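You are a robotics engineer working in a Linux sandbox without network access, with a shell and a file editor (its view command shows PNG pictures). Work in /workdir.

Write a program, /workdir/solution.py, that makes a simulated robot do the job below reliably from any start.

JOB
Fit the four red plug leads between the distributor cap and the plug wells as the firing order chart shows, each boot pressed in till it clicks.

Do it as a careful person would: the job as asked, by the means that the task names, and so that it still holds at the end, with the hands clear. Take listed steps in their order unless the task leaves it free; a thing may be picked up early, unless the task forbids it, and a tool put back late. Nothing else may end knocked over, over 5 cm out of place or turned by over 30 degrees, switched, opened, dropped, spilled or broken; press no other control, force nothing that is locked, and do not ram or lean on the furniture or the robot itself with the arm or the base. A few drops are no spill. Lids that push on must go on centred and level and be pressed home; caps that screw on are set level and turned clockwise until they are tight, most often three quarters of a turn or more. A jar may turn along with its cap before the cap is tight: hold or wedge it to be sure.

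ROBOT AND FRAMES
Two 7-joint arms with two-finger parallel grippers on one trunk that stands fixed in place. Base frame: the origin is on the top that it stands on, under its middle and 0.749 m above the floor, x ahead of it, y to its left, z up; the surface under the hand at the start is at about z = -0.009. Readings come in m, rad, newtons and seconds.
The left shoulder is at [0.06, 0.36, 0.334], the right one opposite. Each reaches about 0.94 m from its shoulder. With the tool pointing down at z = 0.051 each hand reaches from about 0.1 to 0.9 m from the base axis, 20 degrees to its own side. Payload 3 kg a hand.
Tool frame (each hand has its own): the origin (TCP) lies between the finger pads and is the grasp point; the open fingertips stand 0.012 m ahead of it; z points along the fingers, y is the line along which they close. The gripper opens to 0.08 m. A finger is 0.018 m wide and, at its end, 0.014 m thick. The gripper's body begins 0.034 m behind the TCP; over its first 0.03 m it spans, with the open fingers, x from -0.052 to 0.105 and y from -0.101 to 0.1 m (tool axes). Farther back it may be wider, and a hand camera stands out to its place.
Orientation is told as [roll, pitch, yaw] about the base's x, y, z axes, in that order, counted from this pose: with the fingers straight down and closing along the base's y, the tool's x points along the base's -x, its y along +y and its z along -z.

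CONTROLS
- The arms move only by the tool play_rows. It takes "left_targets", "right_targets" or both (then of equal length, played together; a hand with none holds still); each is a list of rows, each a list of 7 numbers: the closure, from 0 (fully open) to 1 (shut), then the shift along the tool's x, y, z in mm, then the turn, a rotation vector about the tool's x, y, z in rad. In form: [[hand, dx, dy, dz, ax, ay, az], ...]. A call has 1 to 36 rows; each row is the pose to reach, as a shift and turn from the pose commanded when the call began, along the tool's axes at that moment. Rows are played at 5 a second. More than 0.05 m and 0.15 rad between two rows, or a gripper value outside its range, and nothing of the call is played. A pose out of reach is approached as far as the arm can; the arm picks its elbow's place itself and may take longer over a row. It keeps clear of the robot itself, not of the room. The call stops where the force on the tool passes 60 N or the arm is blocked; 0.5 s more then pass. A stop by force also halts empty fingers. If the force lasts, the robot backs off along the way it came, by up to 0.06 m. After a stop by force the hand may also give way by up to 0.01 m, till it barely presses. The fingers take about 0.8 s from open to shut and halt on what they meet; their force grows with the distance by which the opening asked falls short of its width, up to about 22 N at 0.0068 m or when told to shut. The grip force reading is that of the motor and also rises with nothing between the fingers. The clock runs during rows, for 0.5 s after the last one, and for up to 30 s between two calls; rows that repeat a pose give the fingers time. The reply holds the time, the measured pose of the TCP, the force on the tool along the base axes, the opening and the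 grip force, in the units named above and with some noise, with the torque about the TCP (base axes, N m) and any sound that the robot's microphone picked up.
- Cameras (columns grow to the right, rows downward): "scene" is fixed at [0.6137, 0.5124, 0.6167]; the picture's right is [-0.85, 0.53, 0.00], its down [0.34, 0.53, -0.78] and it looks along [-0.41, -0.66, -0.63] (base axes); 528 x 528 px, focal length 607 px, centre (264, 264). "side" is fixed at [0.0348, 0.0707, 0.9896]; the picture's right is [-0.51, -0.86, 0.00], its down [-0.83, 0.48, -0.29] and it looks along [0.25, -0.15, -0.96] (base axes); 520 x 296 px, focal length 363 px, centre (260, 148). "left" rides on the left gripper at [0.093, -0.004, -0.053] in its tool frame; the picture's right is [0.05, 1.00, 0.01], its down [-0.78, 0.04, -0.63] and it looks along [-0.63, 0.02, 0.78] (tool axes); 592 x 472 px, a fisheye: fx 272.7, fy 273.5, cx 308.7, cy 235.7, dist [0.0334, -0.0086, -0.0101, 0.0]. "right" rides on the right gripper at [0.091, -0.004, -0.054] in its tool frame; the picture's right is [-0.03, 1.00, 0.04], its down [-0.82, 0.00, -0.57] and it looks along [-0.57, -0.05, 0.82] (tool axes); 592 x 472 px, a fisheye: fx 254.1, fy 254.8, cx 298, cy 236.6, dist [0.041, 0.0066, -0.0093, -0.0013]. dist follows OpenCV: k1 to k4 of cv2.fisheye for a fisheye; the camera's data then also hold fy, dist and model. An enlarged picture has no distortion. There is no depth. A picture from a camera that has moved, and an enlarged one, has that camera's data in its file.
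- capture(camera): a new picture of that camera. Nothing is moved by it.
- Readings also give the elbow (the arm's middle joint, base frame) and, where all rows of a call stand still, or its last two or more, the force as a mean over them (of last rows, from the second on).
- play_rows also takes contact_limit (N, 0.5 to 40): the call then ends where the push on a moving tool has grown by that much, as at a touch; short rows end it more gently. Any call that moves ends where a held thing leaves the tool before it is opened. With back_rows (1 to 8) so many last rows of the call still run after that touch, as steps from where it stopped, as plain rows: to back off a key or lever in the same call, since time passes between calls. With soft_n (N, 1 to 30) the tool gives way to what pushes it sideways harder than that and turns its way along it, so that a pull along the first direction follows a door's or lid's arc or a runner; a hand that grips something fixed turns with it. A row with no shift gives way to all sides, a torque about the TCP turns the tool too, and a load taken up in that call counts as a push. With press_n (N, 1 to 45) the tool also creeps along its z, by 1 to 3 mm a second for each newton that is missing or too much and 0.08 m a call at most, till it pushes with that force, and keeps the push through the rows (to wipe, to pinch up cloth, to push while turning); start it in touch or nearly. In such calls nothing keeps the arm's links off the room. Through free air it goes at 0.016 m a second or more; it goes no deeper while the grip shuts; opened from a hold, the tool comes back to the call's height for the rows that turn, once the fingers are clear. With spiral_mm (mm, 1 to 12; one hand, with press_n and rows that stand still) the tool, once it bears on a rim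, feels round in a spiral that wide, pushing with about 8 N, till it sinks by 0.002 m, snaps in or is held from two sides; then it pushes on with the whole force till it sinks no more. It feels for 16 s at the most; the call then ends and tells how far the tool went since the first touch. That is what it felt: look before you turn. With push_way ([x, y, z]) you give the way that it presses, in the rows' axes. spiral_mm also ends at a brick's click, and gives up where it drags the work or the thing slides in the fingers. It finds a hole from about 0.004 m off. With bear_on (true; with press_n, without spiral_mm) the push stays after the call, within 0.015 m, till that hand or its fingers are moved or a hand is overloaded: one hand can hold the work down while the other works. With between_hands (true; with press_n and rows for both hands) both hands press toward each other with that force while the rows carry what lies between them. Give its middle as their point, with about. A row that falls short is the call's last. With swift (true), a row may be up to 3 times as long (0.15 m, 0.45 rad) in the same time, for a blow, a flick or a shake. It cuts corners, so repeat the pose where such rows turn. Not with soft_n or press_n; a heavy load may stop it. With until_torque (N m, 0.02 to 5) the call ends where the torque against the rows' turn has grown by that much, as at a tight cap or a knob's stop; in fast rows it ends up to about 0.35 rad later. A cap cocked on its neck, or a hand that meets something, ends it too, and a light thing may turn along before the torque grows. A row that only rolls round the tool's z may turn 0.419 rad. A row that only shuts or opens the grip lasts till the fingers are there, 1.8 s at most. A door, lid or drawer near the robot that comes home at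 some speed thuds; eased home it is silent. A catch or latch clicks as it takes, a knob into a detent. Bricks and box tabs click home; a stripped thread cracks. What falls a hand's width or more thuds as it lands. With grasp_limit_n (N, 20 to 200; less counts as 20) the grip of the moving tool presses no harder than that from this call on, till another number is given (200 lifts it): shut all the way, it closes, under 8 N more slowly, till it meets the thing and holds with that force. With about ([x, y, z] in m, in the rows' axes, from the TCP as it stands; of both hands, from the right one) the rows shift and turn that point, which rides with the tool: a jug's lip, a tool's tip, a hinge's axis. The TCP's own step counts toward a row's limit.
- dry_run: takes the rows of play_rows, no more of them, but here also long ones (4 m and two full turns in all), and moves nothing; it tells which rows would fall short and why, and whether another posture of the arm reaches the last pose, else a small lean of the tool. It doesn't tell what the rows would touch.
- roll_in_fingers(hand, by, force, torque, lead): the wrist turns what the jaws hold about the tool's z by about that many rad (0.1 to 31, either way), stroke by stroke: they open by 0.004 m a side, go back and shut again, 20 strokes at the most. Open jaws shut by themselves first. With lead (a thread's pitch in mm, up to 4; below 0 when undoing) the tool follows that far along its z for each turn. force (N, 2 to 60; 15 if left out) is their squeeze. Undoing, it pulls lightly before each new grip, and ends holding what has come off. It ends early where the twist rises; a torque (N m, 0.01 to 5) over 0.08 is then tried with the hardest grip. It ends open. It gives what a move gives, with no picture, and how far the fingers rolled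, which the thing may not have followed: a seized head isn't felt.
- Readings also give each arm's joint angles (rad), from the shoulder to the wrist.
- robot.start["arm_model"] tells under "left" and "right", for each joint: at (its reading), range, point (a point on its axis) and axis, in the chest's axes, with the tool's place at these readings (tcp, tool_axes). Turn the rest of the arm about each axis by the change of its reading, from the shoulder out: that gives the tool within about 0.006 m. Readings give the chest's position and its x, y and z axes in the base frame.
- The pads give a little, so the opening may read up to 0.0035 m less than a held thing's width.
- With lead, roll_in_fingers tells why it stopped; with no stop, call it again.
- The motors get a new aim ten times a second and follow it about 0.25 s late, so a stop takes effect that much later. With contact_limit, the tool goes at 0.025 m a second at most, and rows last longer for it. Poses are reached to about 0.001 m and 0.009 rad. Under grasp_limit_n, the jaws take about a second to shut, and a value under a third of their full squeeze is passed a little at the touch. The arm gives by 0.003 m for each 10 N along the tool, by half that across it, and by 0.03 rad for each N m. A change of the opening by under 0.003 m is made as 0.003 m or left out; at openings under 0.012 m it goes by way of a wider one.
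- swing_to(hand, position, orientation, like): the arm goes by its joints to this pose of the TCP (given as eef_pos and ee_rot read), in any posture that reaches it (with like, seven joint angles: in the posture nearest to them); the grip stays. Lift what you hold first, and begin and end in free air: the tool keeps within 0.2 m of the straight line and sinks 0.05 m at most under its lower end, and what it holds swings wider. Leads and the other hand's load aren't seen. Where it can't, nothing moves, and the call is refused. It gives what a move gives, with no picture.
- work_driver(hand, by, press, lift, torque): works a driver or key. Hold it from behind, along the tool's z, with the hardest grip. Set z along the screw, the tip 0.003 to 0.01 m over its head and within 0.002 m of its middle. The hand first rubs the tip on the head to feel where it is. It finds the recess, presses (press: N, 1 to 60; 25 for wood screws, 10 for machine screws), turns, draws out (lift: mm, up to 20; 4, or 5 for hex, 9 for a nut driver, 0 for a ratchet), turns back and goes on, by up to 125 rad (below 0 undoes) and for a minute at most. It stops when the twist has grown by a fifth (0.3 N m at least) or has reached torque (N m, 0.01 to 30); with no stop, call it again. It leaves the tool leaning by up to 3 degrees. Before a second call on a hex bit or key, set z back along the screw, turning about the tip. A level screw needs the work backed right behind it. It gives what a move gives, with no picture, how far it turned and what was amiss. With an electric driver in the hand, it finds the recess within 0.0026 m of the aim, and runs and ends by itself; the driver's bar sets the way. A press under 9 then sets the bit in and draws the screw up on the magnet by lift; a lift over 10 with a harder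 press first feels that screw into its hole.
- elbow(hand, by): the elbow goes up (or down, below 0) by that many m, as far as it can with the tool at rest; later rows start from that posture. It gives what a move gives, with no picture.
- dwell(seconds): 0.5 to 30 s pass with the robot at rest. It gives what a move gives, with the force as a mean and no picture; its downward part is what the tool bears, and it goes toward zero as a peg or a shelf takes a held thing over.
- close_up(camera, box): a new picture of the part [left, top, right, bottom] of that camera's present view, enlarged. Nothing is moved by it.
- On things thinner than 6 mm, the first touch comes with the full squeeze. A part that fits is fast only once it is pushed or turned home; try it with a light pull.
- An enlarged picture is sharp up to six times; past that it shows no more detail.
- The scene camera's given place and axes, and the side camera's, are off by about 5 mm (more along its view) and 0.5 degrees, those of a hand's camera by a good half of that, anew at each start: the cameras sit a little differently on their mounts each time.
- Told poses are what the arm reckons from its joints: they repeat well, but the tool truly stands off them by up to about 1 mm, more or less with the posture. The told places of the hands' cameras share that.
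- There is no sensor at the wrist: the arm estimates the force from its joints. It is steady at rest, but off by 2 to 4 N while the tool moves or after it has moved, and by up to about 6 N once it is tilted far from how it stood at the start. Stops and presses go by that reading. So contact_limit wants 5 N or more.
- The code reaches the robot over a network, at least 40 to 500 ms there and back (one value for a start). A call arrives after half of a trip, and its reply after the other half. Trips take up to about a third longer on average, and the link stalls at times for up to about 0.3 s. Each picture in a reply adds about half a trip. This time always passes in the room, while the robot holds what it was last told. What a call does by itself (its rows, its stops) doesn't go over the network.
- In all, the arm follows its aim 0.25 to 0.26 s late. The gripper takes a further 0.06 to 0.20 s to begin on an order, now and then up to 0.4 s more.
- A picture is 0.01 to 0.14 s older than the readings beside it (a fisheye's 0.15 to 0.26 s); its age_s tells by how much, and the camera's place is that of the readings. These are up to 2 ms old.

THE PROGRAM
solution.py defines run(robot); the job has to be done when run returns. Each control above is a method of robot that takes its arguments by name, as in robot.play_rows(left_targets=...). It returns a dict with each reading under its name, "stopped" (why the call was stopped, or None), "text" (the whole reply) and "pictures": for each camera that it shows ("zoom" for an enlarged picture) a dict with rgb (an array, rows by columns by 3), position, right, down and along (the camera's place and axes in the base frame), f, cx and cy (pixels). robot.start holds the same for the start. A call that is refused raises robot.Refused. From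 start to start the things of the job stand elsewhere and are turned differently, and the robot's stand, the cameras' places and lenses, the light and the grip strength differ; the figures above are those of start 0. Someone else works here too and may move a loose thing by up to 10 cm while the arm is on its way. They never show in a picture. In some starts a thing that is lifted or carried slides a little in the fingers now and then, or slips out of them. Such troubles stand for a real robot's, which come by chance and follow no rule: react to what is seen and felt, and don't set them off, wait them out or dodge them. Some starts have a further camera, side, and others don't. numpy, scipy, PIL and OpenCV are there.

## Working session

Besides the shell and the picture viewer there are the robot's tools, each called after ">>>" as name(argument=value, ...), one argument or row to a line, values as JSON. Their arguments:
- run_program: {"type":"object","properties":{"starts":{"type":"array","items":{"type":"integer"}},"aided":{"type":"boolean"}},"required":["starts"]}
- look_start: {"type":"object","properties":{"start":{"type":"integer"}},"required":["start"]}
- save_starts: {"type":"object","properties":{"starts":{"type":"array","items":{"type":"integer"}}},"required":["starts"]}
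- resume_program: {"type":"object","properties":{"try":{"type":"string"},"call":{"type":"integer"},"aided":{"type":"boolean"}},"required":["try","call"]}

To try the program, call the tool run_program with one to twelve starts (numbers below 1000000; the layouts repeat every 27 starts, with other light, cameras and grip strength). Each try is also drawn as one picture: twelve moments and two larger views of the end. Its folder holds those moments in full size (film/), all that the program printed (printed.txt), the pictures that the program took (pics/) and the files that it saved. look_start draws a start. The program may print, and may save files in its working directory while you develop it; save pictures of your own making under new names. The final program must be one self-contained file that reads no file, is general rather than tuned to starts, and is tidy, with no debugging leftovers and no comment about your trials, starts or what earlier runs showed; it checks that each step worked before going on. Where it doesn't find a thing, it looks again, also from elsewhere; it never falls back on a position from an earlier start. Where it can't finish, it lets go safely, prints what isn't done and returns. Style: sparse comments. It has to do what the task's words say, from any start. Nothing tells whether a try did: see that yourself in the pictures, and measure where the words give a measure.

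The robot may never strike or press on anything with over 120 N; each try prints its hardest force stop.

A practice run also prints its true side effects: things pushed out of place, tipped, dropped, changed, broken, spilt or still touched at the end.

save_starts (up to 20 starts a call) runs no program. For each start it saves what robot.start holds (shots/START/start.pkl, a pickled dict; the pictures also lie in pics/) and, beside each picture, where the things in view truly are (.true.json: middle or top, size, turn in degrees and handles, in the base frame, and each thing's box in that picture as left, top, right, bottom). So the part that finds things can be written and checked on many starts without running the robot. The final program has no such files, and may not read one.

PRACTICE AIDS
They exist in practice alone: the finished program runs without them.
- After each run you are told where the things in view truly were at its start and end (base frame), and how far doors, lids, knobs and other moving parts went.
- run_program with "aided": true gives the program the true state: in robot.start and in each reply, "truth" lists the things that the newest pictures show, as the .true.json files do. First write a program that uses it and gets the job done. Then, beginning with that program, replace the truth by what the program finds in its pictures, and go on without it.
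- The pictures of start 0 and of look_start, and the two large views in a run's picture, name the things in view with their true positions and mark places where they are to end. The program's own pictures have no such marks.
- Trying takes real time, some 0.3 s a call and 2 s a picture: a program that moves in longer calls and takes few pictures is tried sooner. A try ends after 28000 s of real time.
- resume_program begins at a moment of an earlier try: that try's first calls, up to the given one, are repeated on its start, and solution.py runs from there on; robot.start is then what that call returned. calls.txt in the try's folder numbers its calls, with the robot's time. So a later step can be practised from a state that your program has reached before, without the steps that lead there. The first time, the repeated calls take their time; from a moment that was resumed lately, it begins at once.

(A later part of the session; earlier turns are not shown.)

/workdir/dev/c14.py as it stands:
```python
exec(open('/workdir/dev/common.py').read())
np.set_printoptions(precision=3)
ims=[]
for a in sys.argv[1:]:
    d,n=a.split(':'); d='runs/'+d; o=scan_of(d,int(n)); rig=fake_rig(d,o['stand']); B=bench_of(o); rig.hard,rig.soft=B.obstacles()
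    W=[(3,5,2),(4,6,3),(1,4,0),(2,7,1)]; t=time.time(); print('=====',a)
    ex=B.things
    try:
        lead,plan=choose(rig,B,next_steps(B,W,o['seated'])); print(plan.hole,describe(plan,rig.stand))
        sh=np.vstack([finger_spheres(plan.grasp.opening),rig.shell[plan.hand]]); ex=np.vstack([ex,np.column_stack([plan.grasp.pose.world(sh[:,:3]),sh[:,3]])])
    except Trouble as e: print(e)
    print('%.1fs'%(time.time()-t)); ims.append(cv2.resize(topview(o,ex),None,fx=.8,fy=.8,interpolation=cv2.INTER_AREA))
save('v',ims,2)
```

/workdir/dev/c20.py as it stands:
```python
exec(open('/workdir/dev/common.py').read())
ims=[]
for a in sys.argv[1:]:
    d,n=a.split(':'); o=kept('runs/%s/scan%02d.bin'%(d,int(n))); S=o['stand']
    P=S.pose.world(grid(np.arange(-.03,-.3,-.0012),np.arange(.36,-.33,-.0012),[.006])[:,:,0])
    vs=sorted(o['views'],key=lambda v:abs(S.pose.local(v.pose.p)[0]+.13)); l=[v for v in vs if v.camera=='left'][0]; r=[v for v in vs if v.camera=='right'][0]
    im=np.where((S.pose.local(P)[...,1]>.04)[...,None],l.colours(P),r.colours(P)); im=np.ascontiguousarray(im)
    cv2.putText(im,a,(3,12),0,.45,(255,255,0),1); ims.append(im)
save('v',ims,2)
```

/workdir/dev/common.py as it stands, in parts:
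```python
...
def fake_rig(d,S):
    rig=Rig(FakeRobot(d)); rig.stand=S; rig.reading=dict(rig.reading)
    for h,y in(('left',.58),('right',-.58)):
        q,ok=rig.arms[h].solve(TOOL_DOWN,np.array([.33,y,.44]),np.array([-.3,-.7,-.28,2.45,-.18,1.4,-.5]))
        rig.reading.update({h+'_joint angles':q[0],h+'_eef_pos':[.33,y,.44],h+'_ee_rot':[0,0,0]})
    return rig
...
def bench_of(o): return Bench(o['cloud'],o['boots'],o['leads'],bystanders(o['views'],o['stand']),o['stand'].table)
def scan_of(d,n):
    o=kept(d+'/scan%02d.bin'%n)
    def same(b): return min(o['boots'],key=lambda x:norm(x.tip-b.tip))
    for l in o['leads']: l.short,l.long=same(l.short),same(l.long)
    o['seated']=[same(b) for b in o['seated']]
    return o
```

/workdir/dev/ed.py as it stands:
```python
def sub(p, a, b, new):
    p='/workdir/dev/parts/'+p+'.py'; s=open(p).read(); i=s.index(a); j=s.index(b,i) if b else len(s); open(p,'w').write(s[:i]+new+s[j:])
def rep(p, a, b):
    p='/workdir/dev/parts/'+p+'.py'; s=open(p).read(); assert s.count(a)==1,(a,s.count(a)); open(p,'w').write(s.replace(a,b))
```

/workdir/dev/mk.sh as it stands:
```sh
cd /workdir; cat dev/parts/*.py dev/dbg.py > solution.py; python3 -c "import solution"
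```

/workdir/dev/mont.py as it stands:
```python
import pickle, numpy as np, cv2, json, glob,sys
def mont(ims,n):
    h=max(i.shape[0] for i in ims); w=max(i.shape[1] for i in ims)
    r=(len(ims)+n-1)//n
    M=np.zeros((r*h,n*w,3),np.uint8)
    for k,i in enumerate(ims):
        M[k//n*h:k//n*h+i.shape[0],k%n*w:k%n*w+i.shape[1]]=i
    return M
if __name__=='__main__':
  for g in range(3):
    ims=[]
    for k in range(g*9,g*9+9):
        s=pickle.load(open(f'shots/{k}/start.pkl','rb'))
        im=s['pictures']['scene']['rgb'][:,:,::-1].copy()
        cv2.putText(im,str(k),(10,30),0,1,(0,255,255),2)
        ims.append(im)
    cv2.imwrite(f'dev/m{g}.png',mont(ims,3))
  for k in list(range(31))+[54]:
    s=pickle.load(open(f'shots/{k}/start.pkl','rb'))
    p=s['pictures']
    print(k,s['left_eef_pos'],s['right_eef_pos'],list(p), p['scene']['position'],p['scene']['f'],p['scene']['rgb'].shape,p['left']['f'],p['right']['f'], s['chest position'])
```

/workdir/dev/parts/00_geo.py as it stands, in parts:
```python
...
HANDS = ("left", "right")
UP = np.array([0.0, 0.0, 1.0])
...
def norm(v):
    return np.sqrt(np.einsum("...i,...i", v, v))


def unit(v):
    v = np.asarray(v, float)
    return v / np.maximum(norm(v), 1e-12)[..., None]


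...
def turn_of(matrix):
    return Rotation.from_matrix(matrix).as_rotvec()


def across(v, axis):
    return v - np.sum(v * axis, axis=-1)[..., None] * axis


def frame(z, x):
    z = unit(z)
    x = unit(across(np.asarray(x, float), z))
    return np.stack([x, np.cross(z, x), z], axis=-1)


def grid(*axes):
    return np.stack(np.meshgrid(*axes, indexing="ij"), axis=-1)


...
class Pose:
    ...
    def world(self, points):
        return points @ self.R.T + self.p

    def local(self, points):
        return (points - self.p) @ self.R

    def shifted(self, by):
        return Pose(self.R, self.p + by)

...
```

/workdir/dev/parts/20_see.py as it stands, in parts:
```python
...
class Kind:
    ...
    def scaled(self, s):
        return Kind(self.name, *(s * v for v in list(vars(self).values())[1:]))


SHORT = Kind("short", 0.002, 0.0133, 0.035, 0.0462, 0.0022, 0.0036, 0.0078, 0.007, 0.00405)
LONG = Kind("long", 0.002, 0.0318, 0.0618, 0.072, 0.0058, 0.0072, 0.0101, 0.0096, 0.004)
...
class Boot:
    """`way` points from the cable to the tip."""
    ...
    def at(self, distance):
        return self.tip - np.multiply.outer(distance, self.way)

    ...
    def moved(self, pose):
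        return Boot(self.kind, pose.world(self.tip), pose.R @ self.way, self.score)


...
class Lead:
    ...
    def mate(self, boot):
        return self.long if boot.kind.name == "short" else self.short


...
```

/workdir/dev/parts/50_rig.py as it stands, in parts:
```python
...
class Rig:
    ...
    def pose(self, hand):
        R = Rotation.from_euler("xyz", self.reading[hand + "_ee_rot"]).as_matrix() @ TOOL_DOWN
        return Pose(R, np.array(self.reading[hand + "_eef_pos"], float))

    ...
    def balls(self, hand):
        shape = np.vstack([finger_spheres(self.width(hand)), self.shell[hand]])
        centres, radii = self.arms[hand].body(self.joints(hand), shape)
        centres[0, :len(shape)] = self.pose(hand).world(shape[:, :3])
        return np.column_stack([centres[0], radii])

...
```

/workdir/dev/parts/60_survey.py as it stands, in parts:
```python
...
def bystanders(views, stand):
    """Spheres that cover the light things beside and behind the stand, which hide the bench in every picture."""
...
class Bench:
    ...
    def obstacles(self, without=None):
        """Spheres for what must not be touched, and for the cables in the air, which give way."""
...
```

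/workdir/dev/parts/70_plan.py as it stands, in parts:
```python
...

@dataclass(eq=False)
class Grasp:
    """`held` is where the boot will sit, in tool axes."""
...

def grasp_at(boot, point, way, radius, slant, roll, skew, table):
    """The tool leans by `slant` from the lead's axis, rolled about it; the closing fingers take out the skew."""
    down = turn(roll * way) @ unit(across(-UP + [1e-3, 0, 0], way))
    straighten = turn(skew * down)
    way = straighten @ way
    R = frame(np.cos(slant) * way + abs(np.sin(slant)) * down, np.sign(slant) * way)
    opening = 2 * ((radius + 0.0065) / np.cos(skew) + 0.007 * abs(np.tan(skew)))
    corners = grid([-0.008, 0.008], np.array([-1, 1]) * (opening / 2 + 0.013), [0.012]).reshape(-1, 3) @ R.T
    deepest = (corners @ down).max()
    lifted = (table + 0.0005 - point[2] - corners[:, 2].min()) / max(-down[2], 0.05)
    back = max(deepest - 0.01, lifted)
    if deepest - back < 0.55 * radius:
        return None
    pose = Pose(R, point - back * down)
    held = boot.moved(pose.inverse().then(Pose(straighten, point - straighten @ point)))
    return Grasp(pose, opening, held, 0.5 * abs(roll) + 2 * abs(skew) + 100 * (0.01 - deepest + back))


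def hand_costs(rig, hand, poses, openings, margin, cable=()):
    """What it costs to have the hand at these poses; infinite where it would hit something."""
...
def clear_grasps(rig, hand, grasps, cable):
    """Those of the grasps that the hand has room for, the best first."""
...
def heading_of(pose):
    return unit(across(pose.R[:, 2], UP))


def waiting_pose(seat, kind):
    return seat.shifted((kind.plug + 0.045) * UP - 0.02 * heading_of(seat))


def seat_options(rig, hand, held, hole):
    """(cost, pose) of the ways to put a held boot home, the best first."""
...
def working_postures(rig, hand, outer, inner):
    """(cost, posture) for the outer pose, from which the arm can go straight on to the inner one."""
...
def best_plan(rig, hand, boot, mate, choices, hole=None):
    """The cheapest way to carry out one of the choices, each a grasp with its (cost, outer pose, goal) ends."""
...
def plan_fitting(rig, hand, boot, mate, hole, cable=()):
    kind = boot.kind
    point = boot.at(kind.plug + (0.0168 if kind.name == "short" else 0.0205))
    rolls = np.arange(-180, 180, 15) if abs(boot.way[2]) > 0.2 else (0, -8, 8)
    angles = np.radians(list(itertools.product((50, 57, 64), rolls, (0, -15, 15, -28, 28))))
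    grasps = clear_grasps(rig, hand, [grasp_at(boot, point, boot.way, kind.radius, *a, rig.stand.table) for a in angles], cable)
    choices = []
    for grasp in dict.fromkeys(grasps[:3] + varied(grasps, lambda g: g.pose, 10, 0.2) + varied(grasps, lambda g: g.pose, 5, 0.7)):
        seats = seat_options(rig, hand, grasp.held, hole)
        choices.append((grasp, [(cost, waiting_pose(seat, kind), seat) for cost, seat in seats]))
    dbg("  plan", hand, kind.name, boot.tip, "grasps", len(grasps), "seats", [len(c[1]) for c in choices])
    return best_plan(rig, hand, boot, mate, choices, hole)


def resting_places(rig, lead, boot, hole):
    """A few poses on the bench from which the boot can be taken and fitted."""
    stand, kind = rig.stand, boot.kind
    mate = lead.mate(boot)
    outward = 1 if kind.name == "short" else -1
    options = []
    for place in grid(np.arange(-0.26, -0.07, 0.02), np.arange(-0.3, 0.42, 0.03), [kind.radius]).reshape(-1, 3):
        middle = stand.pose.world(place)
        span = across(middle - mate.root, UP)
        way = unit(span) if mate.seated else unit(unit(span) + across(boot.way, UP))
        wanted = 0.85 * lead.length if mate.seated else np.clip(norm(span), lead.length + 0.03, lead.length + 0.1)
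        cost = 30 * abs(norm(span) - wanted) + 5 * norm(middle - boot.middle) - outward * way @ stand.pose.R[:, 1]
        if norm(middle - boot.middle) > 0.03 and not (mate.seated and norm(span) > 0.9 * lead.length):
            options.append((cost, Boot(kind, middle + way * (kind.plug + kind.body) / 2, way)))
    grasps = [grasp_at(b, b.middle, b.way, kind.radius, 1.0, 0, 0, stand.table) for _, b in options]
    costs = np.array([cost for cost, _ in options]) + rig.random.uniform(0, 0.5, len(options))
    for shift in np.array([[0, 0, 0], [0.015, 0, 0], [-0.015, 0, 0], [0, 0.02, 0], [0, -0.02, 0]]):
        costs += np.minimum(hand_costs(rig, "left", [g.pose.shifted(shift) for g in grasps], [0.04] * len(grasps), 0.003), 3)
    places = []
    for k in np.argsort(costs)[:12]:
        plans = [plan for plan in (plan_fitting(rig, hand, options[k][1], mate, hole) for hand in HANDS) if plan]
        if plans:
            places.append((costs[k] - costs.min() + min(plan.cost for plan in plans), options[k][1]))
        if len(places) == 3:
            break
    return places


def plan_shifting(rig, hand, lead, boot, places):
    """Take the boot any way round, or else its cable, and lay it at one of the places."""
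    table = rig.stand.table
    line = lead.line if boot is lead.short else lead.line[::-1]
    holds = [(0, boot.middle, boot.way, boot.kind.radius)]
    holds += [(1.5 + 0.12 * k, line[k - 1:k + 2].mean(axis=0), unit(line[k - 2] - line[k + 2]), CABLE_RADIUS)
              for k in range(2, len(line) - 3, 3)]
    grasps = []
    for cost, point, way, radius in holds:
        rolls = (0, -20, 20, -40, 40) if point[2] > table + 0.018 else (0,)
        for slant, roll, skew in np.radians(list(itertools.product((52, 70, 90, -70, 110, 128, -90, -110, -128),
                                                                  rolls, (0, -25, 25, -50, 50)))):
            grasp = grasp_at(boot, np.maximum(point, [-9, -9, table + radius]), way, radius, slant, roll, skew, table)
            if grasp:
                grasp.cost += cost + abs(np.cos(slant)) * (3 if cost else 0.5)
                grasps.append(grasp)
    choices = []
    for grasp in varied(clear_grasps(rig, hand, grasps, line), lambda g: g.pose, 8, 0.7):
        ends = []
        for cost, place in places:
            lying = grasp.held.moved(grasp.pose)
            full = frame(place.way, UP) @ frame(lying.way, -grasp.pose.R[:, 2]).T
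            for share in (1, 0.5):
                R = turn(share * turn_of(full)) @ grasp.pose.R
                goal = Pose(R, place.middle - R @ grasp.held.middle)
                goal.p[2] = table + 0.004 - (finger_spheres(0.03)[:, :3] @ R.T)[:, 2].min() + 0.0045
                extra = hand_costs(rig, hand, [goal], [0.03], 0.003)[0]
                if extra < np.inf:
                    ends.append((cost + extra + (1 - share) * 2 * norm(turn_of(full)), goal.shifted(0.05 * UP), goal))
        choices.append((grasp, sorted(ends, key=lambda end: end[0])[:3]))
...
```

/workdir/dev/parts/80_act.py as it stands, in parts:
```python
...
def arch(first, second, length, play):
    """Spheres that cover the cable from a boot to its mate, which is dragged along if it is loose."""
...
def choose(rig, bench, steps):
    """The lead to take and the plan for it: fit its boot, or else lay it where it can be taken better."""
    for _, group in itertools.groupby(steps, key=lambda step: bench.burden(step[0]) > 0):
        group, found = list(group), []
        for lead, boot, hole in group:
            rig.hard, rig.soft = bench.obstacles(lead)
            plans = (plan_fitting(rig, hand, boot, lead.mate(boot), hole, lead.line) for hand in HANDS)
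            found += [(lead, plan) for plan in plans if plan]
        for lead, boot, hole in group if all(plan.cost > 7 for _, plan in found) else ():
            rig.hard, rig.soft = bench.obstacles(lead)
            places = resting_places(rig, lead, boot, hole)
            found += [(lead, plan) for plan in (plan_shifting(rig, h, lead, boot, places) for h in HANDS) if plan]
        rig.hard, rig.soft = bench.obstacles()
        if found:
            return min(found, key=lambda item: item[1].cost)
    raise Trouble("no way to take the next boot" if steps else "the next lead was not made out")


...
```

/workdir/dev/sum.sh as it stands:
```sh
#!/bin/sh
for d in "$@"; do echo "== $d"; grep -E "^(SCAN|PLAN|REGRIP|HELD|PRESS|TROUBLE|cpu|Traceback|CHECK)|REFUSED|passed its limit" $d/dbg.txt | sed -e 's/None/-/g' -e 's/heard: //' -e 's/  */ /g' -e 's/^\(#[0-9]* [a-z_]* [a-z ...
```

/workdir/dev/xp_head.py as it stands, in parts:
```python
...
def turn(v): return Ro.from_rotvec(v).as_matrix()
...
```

```bash
cd /workdir && cat > dev/c22.py <<'EOF'
exec(open('/workdir/dev/common.py').read())
import re
seen={}
for d in sorted(glob.glob('runs/01[2-9]*'))+sorted(glob.glob('runs/0[2-9]*')):
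    if os.path.exists(d+'/scan00.bin') and os.path.exists(d+'/rec00.bin'): seen.setdefault(int(d.split('start')[1])%27,d)
P=[(5,2),(6,3),(4,0),(7,1)]
angles=np.radians([-70,-57,-45,-36,-28,-22,-17,-12,-6,0,6,12,17,22,28,36,45,57,70])
for L in sorted(seen):
    if len(sys.argv)>1 and str(L) not in sys.argv[1:]: continue
    d=seen[L]; o=scan_of(d,0); S=o['stand']; rig=fake_rig(d,S); things=bystanders(o['views'],S)
    K=lambda h:(LONG if h<4 else SHORT).scaled(S.scale)
    B=[Boot(K(h),S.holes[h]-K(h).plug*UP,-UP,1,h) for h in range(8)]
    def helds(h):
        k=K(h); b=Boot(k,np.array([0.3,0,S.table+(k.radius if h>3 else .04)]),np.array([0,1.,0])); pt=b.at(k.plug+(.0168 if h>3 else .0205))
        return [grasp_at(b,pt,b.way,k.radius,np.radians(s),0,0,S.table).held for s in (50,64)]
    pc={}
    def cost(h,done):
        bs=[B[i] for p in done for i in p]+([B[t] for t,w in P if w==h])
        hard=np.vstack([things]+[b.balls() for b in bs]); soft=np.vstack([np.zeros((0,4))]+[arch(B[t],B[w],.39,0) for t,w in done])
        best={}
        for hand in HANDS:
            for i,held in enumerate(helds(h)):
                rig.hard,rig.soft=hard,soft
                for c,seat in seat_options(rig,hand,held,h):
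                    hd=S.pose.R.T@heading_of(seat); az=round(np.degrees(np.arctan2(hd[1],hd[0]))); key=(hand,i,h,az)
                    if key not in pc:
                        rig.hard,rig.soft=things,np.zeros((0,4))
                        pc[key]=min([a for a,_ in working_postures(rig,hand,waiting_pose(seat,held.kind),seat)],default=99)
                    if c+pc[key]<best.get(hand,(50,))[0]: best[hand]=(c+pc[key],az)
        return ' '.join('%4.1f/%-3d'%best[h] if h in best else '   -    ' for h in HANDS)
    a,b,c,e=P
    print('%2d'%L,S.pose.p[:2].round(2),'%3d'%np.degrees(turn_of(S.pose.R)[2]),'%.2f'%S.scale,'| 5',cost(5,[]),'| 6',cost(6,[a]),'| 4',cost(4,[a,b]),'| 7',cost(7,[a,b,c]),'|| 7',cost(7,[a,b]),'| 4',cost(4,[a,b,e]),'| w0',cost(0,[a,b,e]),flush=True)
EOF
python3 dev/c22.py
```

```text
 0 [ 0.4  -0.14]  -9 1.01 | 5  0.7/-12  1.1/-57 | 6  1.2/-6   1.2/22  | 4  0.6/-17  1.0/-57 | 7  1.2/-6   1.3/22  || 7  0.7/-17  0.9/-45 | 4  0.6/-17  1.0/-57 | w0  2.5/0    2.9/6  
 1 [0.43 0.06]   1 1.00 | 5  1.4/0    1.2/17  | 6  1.0/-6   1.2/17  | 4  1.6/57   1.3/22  | 7  1.7/22   1.3/22  || 7  1.5/-17  1.3/22  | 4  1.9/-70  2.1/6   | w0  1.9/0    2.1/6  
 2 [ 0.39 -0.02]  13 1.17 | 5  1.5/45   1.2/12  | 6  1.5/28   1.2/6   | 4  1.2/22   1.3/17  | 7  1.3/22   1.3/22  || 7  1.2/28   1.3/22  | 4  1.8/17   1.5/12  | w0    -      1.2/12 
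 3 [0.39 0.01]  14 1.10 | 5  1.5/45   1.1/12  | 6  1.5/28   1.2/12  | 4  1.3/22   1.3/12  | 7  1.3/22   1.2/12  || 7  1.2/36   1.2/12  | 4  2.2/17   1.5/6   | w0    -      1.3/6  
 4 [0.4  0.02]   2 1.12 | 5  1.6/-70  1.3/17  | 6  1.2/-6   1.3/17  | 4  1.5/45   1.3/22  | 7  1.8/17   1.3/22  || 7  1.5/45   1.3/22  | 4  2.5/-70  2.1/12  | w0    -      1.9/12 
 5 [ 0.42 -0.  ]  13 1.02 | 5  1.3/-22  1.2/12  | 6  1.5/-6   1.1/17  | 4  1.3/45   1.2/12  | 7  1.4/28   1.2/17  || 7  1.2/-17  1.2/17  | 4  1.6/6    1.4/6   | w0    -      1.1/6  
 6 [ 0.43 -0.01]  12 1.08 | 5  1.0/-12  1.1/6   | 6  1.7/-6   1.1/6   | 4  1.3/45   1.2/22  | 7  1.4/-6   1.1/17  || 7  1.0/-17  1.1/17  | 4  1.5/6    1.4/6   | w0    -      1.1/6  
 7 [0.38 0.  ]   0 1.01 | 5  1.5/-17  1.3/22  | 6  1.1/-6   1.3/28  | 4  1.5/45   1.2/-70 | 7  1.6/12   1.4/28  || 7  1.4/45   1.1/-57 | 4  2.3/-70  1.2/-70 | w0  3.7/0    1.8/6  
 8 [0.43 0.05]   6 1.08 | 5  1.6/-12  1.4/28  | 6  1.3/-6   1.1/12  | 4  1.5/45   1.2/17  | 7  1.8/12   1.2/17  || 7  1.5/57   1.2/17  | 4  2.2/-70  1.6/6   | w0    -      1.6/6  
10 [0.42 0.23]  -6 1.02 | 5  1.0/-45  1.1/22  | 6  2.0/17   1.2/22  | 4  1.1/-57  1.3/36  | 7  5.4/36   2.1/36  || 7  1.3/-70  1.3/36  | 4  1.1/-57    -     | w0  2.4/6    2.7/6  
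11 [ 0.39 -0.06]  -6 1.02 | 5  0.6/-12  1.2/-70 | 6  1.0/-6   1.3/28  | 4  1.0/-6   1.1/-70 | 7  1.0/-6   1.4/28  || 7  0.7/-17  1.0/-57 | 4  1.0/-6   1.1/-70 | w0  3.0/0    1.5/6  
12 [ 0.44 -0.02]  -5 1.15 | 5  0.9/-6   1.3/22  | 6  1.0/-6   1.3/22  | 4  1.0/-6   1.4/28  | 7  0.8/-12  1.4/22  || 7  0.7/-12  1.4/22  | 4  1.0/-6   1.5/-70 | w0  3.0/6    1.7/12 
13 [ 0.43 -0.02]  11 1.15 | 5  1.1/-17  1.3/22  | 6  1.7/-12  1.1/6   | 4  1.4/45   1.2/12  | 7  1.5/-12  1.2/22  || 7  1.2/-28  1.2/22  | 4  1.8/6    1.4/6   | w0    -      1.1/12 
14 [ 0.42 -0.01]   7 1.01 | 5  0.9/-12  1.2/12  | 6  1.1/-6   1.1/17  | 4  1.3/6    1.2/28  | 7  1.1/-6   1.2/22  || 7  0.9/-17  1.2/22  | 4  1.3/6    1.6/-70 | w0    -      1.4/6  
15 [ 0.4  -0.04]  -1 1.17 | 5  0.9/-12  1.3/22  | 6  1.3/-6   1.3/22  | 4  1.5/57   1.2/-70 | 7  1.2/-12  1.4/22  || 7  1.0/-17  1.2/-57 | 4  1.7/-70  1.2/-70 | w0    -      1.6/12 
16 [ 0.42 -0.08]  -8 1.14 | 5  1.0/-6   1.3/22  | 6  1.0/-6   1.4/22  | 4  0.8/-12  1.1/-70 | 7  0.9/-12  1.6/22  || 7  0.8/-12  1.0/-57 | 4  0.8/-12  1.1/-70 | w0  2.6/6    1.7/12 
21 [0.44 0.16]  -4 1.10 | 5  1.0/-36  1.1/17  | 6  1.5/12   1.2/22  | 4  1.2/-70  1.2/22  | 7  2.9/12   1.3/22  || 7  1.6/-70  1.3/22  | 4  1.2/-70    -     | w0  1.5/6    2.1/12 
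22 [0.33 0.04]  30 1.04 | 5  1.1/17   1.1/6   | 6  1.0/22   1.0/12  | 4  1.1/45   1.3/17  | 7  1.1/12   1.1/12  || 7  1.0/36   1.1/12  | 4  4.1/-28    -     | w0  0.9/6    1.0/6  
```

```bash
cd /workdir && cat > /tmp/e.py <<'EOF'
exec(open('dev/ed.py').read())
sub('70_plan','''    places = []
    for k in np.argsort(costs)[:12]:''','def plan_shifting','''    places, doubt, middles = [], np.zeros(len(costs)), np.array([b.middle for _, b in options])
    while len(places) < min(14, len(options)) and sum(fitting < 6 for _, fitting, _ in places) < 3:
        k = np.argmin(costs + doubt)
        plans = [plan_fitting(rig, hand, options[k][1], mate, hole) for hand in HANDS]
        fitting = min([20] + [plan.cost for plan in plans if plan])
        places.append((costs[k] - costs.min(), fitting, options[k][1]))
        doubt = np.maximum(doubt, fitting * np.exp(-(norm(middles - middles[k]) / 0.03) ** 2))
    return sorted([(cost + fitting, place) for cost, fitting, place in places if fitting < 20], key=lambda item: item[0])[:3]


''')
rep('70_plan','''    grasps = clear_grasps(rig, hand, [grasp_at(boot, point, boot.way, kind.radius, *a, rig.stand.table) for a in angles], cable)
''','''    grasps = [grasp_at(boot, point, boot.way, kind.radius, *a, rig.stand.table, 3 * (a[0] - angles[0, 0])) for a in angles]
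    grasps = clear_grasps(rig, hand, grasps, cable)
''')
rep('70_plan','def grasp_at(boot, point, way, radius, slant, roll, skew, table):','def grasp_at(boot, point, way, radius, slant, roll, skew, table, cost=0):')
rep('70_plan','Grasp(pose, opening, held, 0.5 * abs(roll)','Grasp(pose, opening, held, cost + 0.5 * abs(roll)')
sub('70_plan','            grasp = grasp_at(boot, np.maximum','    choices = []\n    for grasp in varied','''            grasps.append(grasp_at(boot, np.maximum(point, [-9, -9, table + radius]), way, radius, slant, roll, skew, table,
                                   cost + abs(np.cos(slant)) * (3 if cost else 0.5)))
''')
EOF
python3 /tmp/e.py; sh dev/mk.sh; python3 dev/c14.py 014_start10:8 014_start10:12 014_start10:5 014_start22:2 2>&1 | grep -v "^  plan" | cut -c1-150
```

```text
===== 014_start10:8
  shift left 720 [3, 3, 3, 3, 2, 2, 3, 3]
  shift right 720 [3, 3, 3, 3, 2, 2, 3, 3]
None l c16.9 g2.3 sl128 ro-1 sk50 az-92
28.8s
===== 014_start10:12
  shift left 720 [3, 3, 3, 3, 3, 3, 3, 3]
  shift right 720 [3, 3, 3, 3, 3, 3, 3, 3]
7 l c12.9 g0.5 sl57 ro0 sk0 az70
31.3s
===== 014_start10:5
  shift left 720 [3, 3, 3, 3, 3, 3, 3, 3]
  shift right 720 [3, 3, 3, 3, 3, 3, 3, 3]
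  shift left 720 [3, 3, 3, 3, 3, 3, 3, 1]
  shift right 720 [3, 3, 3, 3, 3, 3, 3, 1]
None l c5.7 g1.4 sl128 ro0 sk25 az-96
22.0s
===== 014_start22:2
  shift left 720 [3, 3, 0, 0, 3, 2, 0, 0]
  shift right 720 [3, 0, 0, 3, 3, 3, 0, 0]
  shift left 720 [2, 2, 2, 3, 3, 2, 1, 2]
  shift right 720 [2, 2, 2, 3, 3, 2, 1, 2]
  shift left 720 [3, 0, 2, 0, 0, 0, 0, 1]
  shift right 720 [3, 0, 0, 2, 0, 0, 0, 1]
None r c9.7 g3.0 sl69 ro0 sk8 az98
30.0s
```

```bash
cd /workdir && cat > dev/c23.py <<'EOF'
exec(open('/workdir/dev/common.py').read())
def dbg(*a): pass
d,n,hole=sys.argv[1].split(':'); d='runs/'+d; o=scan_of(d,int(n)); S=o['stand']; rig=fake_rig(d,S); B=bench_of(o)
lead=[l for l in o['leads'] if not l.short.seated][0]; rig.hard,rig.soft=B.obstacles(lead); k=lead.short.kind; hole=int(hole)
for ang in (0,-30):
  print('way',ang)
  for x in (-.1,-.16,-.22):
    row=[]
    for y in (.27,.2,.13,.06,-.01):
        w=S.pose.R@turn(np.radians(ang)*UP)[:,1]; b=Boot(k,S.pose.world(np.array([x,y,k.radius]))+.024*w,w)
        ps=[plan_fitting(rig,h,b,lead.long,hole) for h in HANDS]
        row.append('/'.join('%4.1f'%p.cost if p else '  - ' for p in ps))
    print(x,row,flush=True)
g=grasp_at(b,b.middle,b.way,k.radius,.87,0,0,S.table)
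for h in HANDS:
    for c,s in seat_options(rig,h,g.held,hole):
        hd=S.pose.R.T@heading_of(s); print(h,round(np.degrees(np.arctan2(hd[1],hd[0]))),'%.1f'%c,[(round(float(a),1),q.round(1).tolist()) for a,q in working_postures(rig,h,waiting_pose(s,k),s)][:1])
EOF
python3 dev/c23.py 014_start10:8:7
```

```text
way 0
-0.1 ['16.5/  - ', '  - /  - ', '  - /  - ', '  - /  - ', '  - /  - ']
-0.16 ['15.8/  - ', '  - /10.9', '  - /12.2', '11.5/ 6.6', '13.5/ 5.1']
-0.22 ['  - /  - ', '  - /  - ', '  - /  - ', '  - /  - ', '  - /11.9']
way -30
-0.1 ['  - /  - ', '  - /  - ', '  - /  - ', '  - / 4.9', '11.5/ 4.8']
-0.16 ['17.6/  - ', '  - /11.8', '  - /  - ', '  - / 8.0', '12.3/ 4.2']
-0.22 ['  - /  - ', '  - /  - ', '  - /  - ', '  - /  - ', '  - / 8.8']
left 28 1.0 [(4.0, [-0.9, -0.6, 1.3, 2.9, -2.5, 0.2, -2.9])]
left 36 2.2 [(3.4, [-0.5, -1.5, 2.1, 3.0, 1.9, 0.5, 0.2])]
left 57 6.1 []
left 70 9.7 [(2.0, [-1.1, 0.9, 1.6, 2.8, -1.6, 1.8, -3.5])]
right 28 1.0 [(0.8, [0.3, 1.2, 1.2, 1.7, -2.2, 1.3, 1.8])]
right 36 2.2 [(0.7, [0.2, 1.3, 1.3, 1.8, -2.3, 1.2, 1.7])]
right 57 6.1 [(1.6, [0.3, 0.9, 0.9, 1.8, -2.2, 0.6, 1.7])]
```

```bash
cd /workdir && cat > /tmp/e.py <<'EOF'
exec(open('dev/ed.py').read())
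rep('70_plan','''        cost = 30 * abs(norm(span) - wanted) + 5 * norm(middle - boot.middle) - outward * way @ stand.pose.R[:, 1]
        if norm(middle - boot.middle) > 0.03 and not (mate.seated and norm(span) > 0.9 * lead.length):''','''        cost = (30 if mate.seated else 12) * abs(norm(span) - wanted) + 3 * norm(middle - boot.middle) - outward * way @ stand.pose.R[:, 1]
        if norm(middle - boot.middle) > 0.03 and 0.4 < norm(span) / lead.length < (0.9 if mate.seated else 2):''')
rep('70_plan','middles[k]) / 0.03) ** 2))','middles[k]) / (0.025 + 0.003 * fitting)) ** 2))')
EOF
python3 /tmp/e.py; sh dev/mk.sh; sed -i 's/print(plan.hole,describe(plan,rig.stand))/print(plan.hole,describe(plan,rig.stand),rig.stand.pose.local(plan.grasp.pose.p),rig.stand.pose.local(plan.goal.p))/' dev/c14.py; python3 dev/c14.py 014_start10:8 014_start10:12 014_start10:5 014_start22:2 014_start1:5 2>&1 | grep -v "^  " | cut -c1-150
```

```text
===== 014_start10:8
None r c16.6 g5.7 sl90 ro0 sk-7 az84 [-0.238 -0.066  0.013] [-0.193 -0.269  0.017]
14.4s
===== 014_start10:12
7 l c12.9 g0.5 sl57 ro0 sk0 az70 [-0.081  0.383  0.015] [-0.023  0.08   0.096]
18.9s
===== 014_start10:5
None l c5.2 g1.4 sl128 ro0 sk25 az-96 [-0.178  0.219  0.015] [-0.08   0.3    0.018]
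22.7s
===== 014_start22:2
None l c9.4 g5.0 sl92 ro0 sk-12 az-93 [-0.193 -0.004  0.013] [-0.21  -0.203  0.017]
35.7s
===== 014_start1:5
None r c9.2 g4.5 sl90 ro0 sk0 az-104 [-0.248  0.123  0.013] [-0.144  0.186  0.017]
26.7s
```

```bash
cd /workdir && cat > /tmp/e.py <<'EOF'
exec(open('dev/ed.py').read())
sub('70_plan','def resting_places(','def plan_shifting','''def lying(kind, middle, way):
    return Boot(kind, middle + way * (kind.plug + kind.body) / 2, way)


def bench_spots(stand, lead, boot):
    """(cost, where the boot could lie, the boot to lay down for that): itself, or its mate, which draws it along."""
    mate, outward = lead.mate(boot), stand.pose.R[:, 1] * (1 if boot is lead.short else -1)
    for place in grid(np.arange(-0.26, -0.07, 0.02), np.arange(-0.3, 0.42, 0.03), [boot.kind.radius]).reshape(-1, 3):
        middle = stand.pose.world(place)
        span = across(middle - mate.root, UP)
        stretch = norm(span) / lead.length
        if mate.seated:
            spot = laid = lying(boot.kind, middle, unit(span))
            cost = 12 * abs(stretch - 0.85) if stretch < 0.9 else np.inf
        elif span @ unit(boot.middle - mate.root) > 0.9 * lead.length:
            spot = laid = lying(boot.kind, middle, unit(unit(span) + across(boot.way, UP)))
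            cost = 10 * abs(stretch - np.clip(stretch, 1.07, 1.25))
        else:
            far = middle - 1.12 * lead.length * outward + stand.pose.R @ [-0.17 - place[0], 0, 0]
            spot, laid = lying(boot.kind, middle, unit(middle - far)), lying(mate.kind, far, unit(far - middle))
            cost = 2.5
        if cost < np.inf and norm(middle - boot.middle) > 0.03:
            yield cost + 4 * norm(middle - boot.middle) - spot.way @ outward, spot, laid


def resting_places(rig, lead, boot, hole):
    """A few (cost, boot as laid down) after which the boot can be taken and fitted."""
    costs, spots, laid = zip(*bench_spots(rig.stand, lead, boot))
    grasps = [grasp_at(b, b.middle, b.way, b.kind.radius, 1.0, 0, 0, rig.stand.table) for b in spots]
    costs = costs + rig.random.uniform(0, 0.5, len(costs))
    for shift in np.array([[0, 0, 0], [0.015, 0, 0], [-0.015, 0, 0], [0, 0.02, 0], [0, -0.02, 0]]):
        costs += np.minimum(hand_costs(rig, "left", [g.pose.shifted(shift) for g in grasps], [0.04] * len(grasps), 0.003), 3)
    places, doubt, middles = [], np.zeros(len(costs)), np.array([spot.middle for spot in spots])
    while len(places) < 14 and sum(fitting < 6 for _, fitting, _ in places) < 3:
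        k = np.argmin(costs + doubt)
        plans = [plan_fitting(rig, hand, spots[k], lead.mate(boot), hole) for hand in HANDS]
        fitting = min([20] + [plan.cost for plan in plans if plan])
        places.append((costs[k] - costs.min(), fitting, laid[k]))
        dbg("   place", rig.stand.pose.local(spots[k].middle), laid[k].kind.name, "%.1f %.1f" % places[-1][:2])
        doubt = np.maximum(doubt, fitting * np.exp(-(norm(middles - middles[k]) / (0.025 + 0.002 * fitting)) ** 2))
    return sorted([(cost + fitting, place) for cost, fitting, place in places if fitting < 20], key=lambda item: item[0])[:4]


''')
rep('70_plan','''    table = rig.stand.table
    line = lead.line if''','''    table, places = rig.stand.table, [(cost, place) for cost, place in places if place.kind.name == boot.kind.name]
    if not places:
        return None
    line = lead.line if''')
rep('70_plan','''            lying = grasp.held.moved(grasp.pose)
            full = frame(place.way, UP) @ frame(lying.way, -grasp.pose.R[:, 2]).T''','''            full = frame(place.way, UP) @ frame(grasp.pose.R @ grasp.held.way, -grasp.pose.R[:, 2]).T''')
rep('80_act','''            found += [(lead, plan) for plan in (plan_shifting(rig, h, lead, boot, places) for h in HANDS) if plan]''','''            plans = (plan_shifting(rig, hand, lead, end, places) for hand in HANDS for end in (lead.short, lead.long))
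            found += [(lead, plan) for plan in plans if plan]''')
rep('70_plan','for k in range(2, len(line) - 3, 3)]','for k in range(2, int(0.7 * len(line)), 3)]')
EOF
python3 /tmp/e.py; sh dev/mk.sh; python3 dev/c14.py 014_start10:8 014_start10:12 2>&1 | grep -v "^  [ps]" | cut -c1-150;  python3 dev/c14.py 014_start10:5 014_start22:2 014_start1:5 2>&1 | grep -v "^  " | cut -c1-150
```

```text
===== 014_start10:8
   place [-0.18   0.27   0.008] short 0.0 20.0
   place [-0.26   0.36   0.008] short 1.4 20.0
   place [-0.08   0.3    0.008] short 0.7 13.2
   place [-0.14   0.39   0.008] short 2.7 20.0
   place [-0.18  -0.09   0.008] long 3.6 6.2
   place [-0.16  -0.     0.008] long 3.6 5.2
   place [-0.16  -0.15   0.008] long 4.3 8.0
   place [-0.16   0.06   0.008] long 4.5 5.4
   place [-0.24  -0.03   0.008] long 5.6 6.1
   place [-0.16  -0.03   0.008] long 3.8 5.1
None r c15.1 g3.2 sl88 ro0 sk7 az-91 [-0.238 -0.082  0.013] [-0.168 -0.258  0.017]
20.6s
===== 014_start10:12
   place [-0.12   0.39   0.008] short 0.0 20.0
   place [-0.26   0.39   0.008] short 0.7 20.0
   place [-0.18   0.24   0.008] long 2.9 20.0
   place [-0.2   -0.06   0.008] long 3.7 5.6
   place [-0.18  -0.15   0.008] long 4.3 7.8
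   place [-0.26  -0.06   0.008] long 4.3 5.4
   place [-0.16   0.06   0.008] long 4.9 5.6
7 l c12.9 g0.5 sl57 ro0 sk0 az70 [-0.081  0.383  0.015] [-0.023  0.08   0.096]
18.0s
===== 014_start10:5
None l c5.5 g1.4 sl128 ro0 sk25 az-96 [-0.178  0.219  0.015] [-0.08   0.27   0.018]
18.8s
===== 014_start22:2
None r c9.8 g3.0 sl69 ro0 sk8 az98 [-0.108  0.263  0.015] [-0.157  0.231  0.019]
35.4s
===== 014_start1:5
None r c9.0 g4.3 sl65 ro0 sk-9 az75 [-0.241  0.193  0.015] [-0.13   0.224  0.02 ]
25.7s
```

```bash
cd /workdir && cat > /tmp/e.py <<'EOF'
exec(open('dev/ed.py').read())
rep('70_plan','''    return best_plan(rig, hand, boot, mate, choices, hole)
''','''    plan = best_plan(rig, hand, boot, mate, choices, hole)
    return plan and replace(plan, cost=plan.cost + 1.5 * max(0, plan.cost - EASY))
''')
rep('70_plan','''@dataclass(eq=False)
class Grasp:''','''EASY = 7  # plans that cost more come close to things or to the joints' ends


@dataclass(eq=False)
class Grasp:''')
rep('70_plan','sum(fitting < 6 for','sum(fitting < EASY - 1 for')
rep('70_plan','fitting = min([20] +','fitting = min([25] +')
rep('70_plan','if fitting < 20]','if fitting < 25]')
rep('80_act','plan.cost > 7','plan.cost > EASY')
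EOF
python3 /tmp/e.py; sh dev/mk.sh; python3 dev/c20.py 012_start0:0 012_start0:2 012_start0:3 013_start108:0; sh dev/sum.sh runs/012_start0 | grep -E "^(SCAN|PLAN|TROUBLE )" | head -12
```

```text
SCAN 0 l0.73 l0.72 s0.71 s0.70 s0.69 s0.67 l0.66 l0.58 [(-, -, 0.391, 0), (-, -, 0.389, 5), (-, -, 0.393, 0), (-, -, 0.393, 0)]
PLAN 0 h5 short [-0.186 0.206 0.009] [ 0.15 0.99 -0.01] l c2.1 g0.2 sl50 ro0 sk0 az-12 #48
SCAN 1 l0.73 l0.69 s0.67 s0.67 s0.66 l0.60 l0.56 [(5, -, 0.396, 0), (-, -, 0.392, 0), (-, -, 0.392, 0), (-, -, 0.391, 5)]
PLAN 1 h2 long [-0.108 -0.145 0.037] [-0.36 -0.61 -0.71] r c9.4 g1.2 sl50 ro11 sk-15 az70 #94
SCAN 2 l0.75 l0.73 s0.71 s0.67 l0.65 [(5, 2, 0.394, 0), (-, -, 0.393, 0), (-, -, 0.392, 0)]
PLAN 2 h6 short [-0.057 0.315 0.008] [0.52 0.85 0.04] l c2.4 g0.2 sl50 ro0 sk0 az-6 #144
SCAN 3 l0.75 s0.75 l0.72 s0.67 l0.67 [(5, 2, 0.393, 0), (-, -, 0.393, 0), (-, -, 0.391, 0)]
TROUBLE no way to take the next boot
SCAN 4 l0.75 l0.71 s0.67 s0.65 l0.65 [(5, 2, 0.395, 0), (6, -, 0.389, 0), (-, -, 0.392, 0)]
PLAN 4 h- long [-0.14 -0.101 0.011] [-0.49 -0.87 -0.05] l c5.4 g2.6 sl70 ro2 sk-50 az-153 #208
TROUBLE the fingers did not close on the lead
SCAN 5 l0.76 l0.73 s0.72 l0.67 s0.67 [(5, 2, 0.394, 0), (-, -, 0.393, 0), (-, -, 0.392, 0)]
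```

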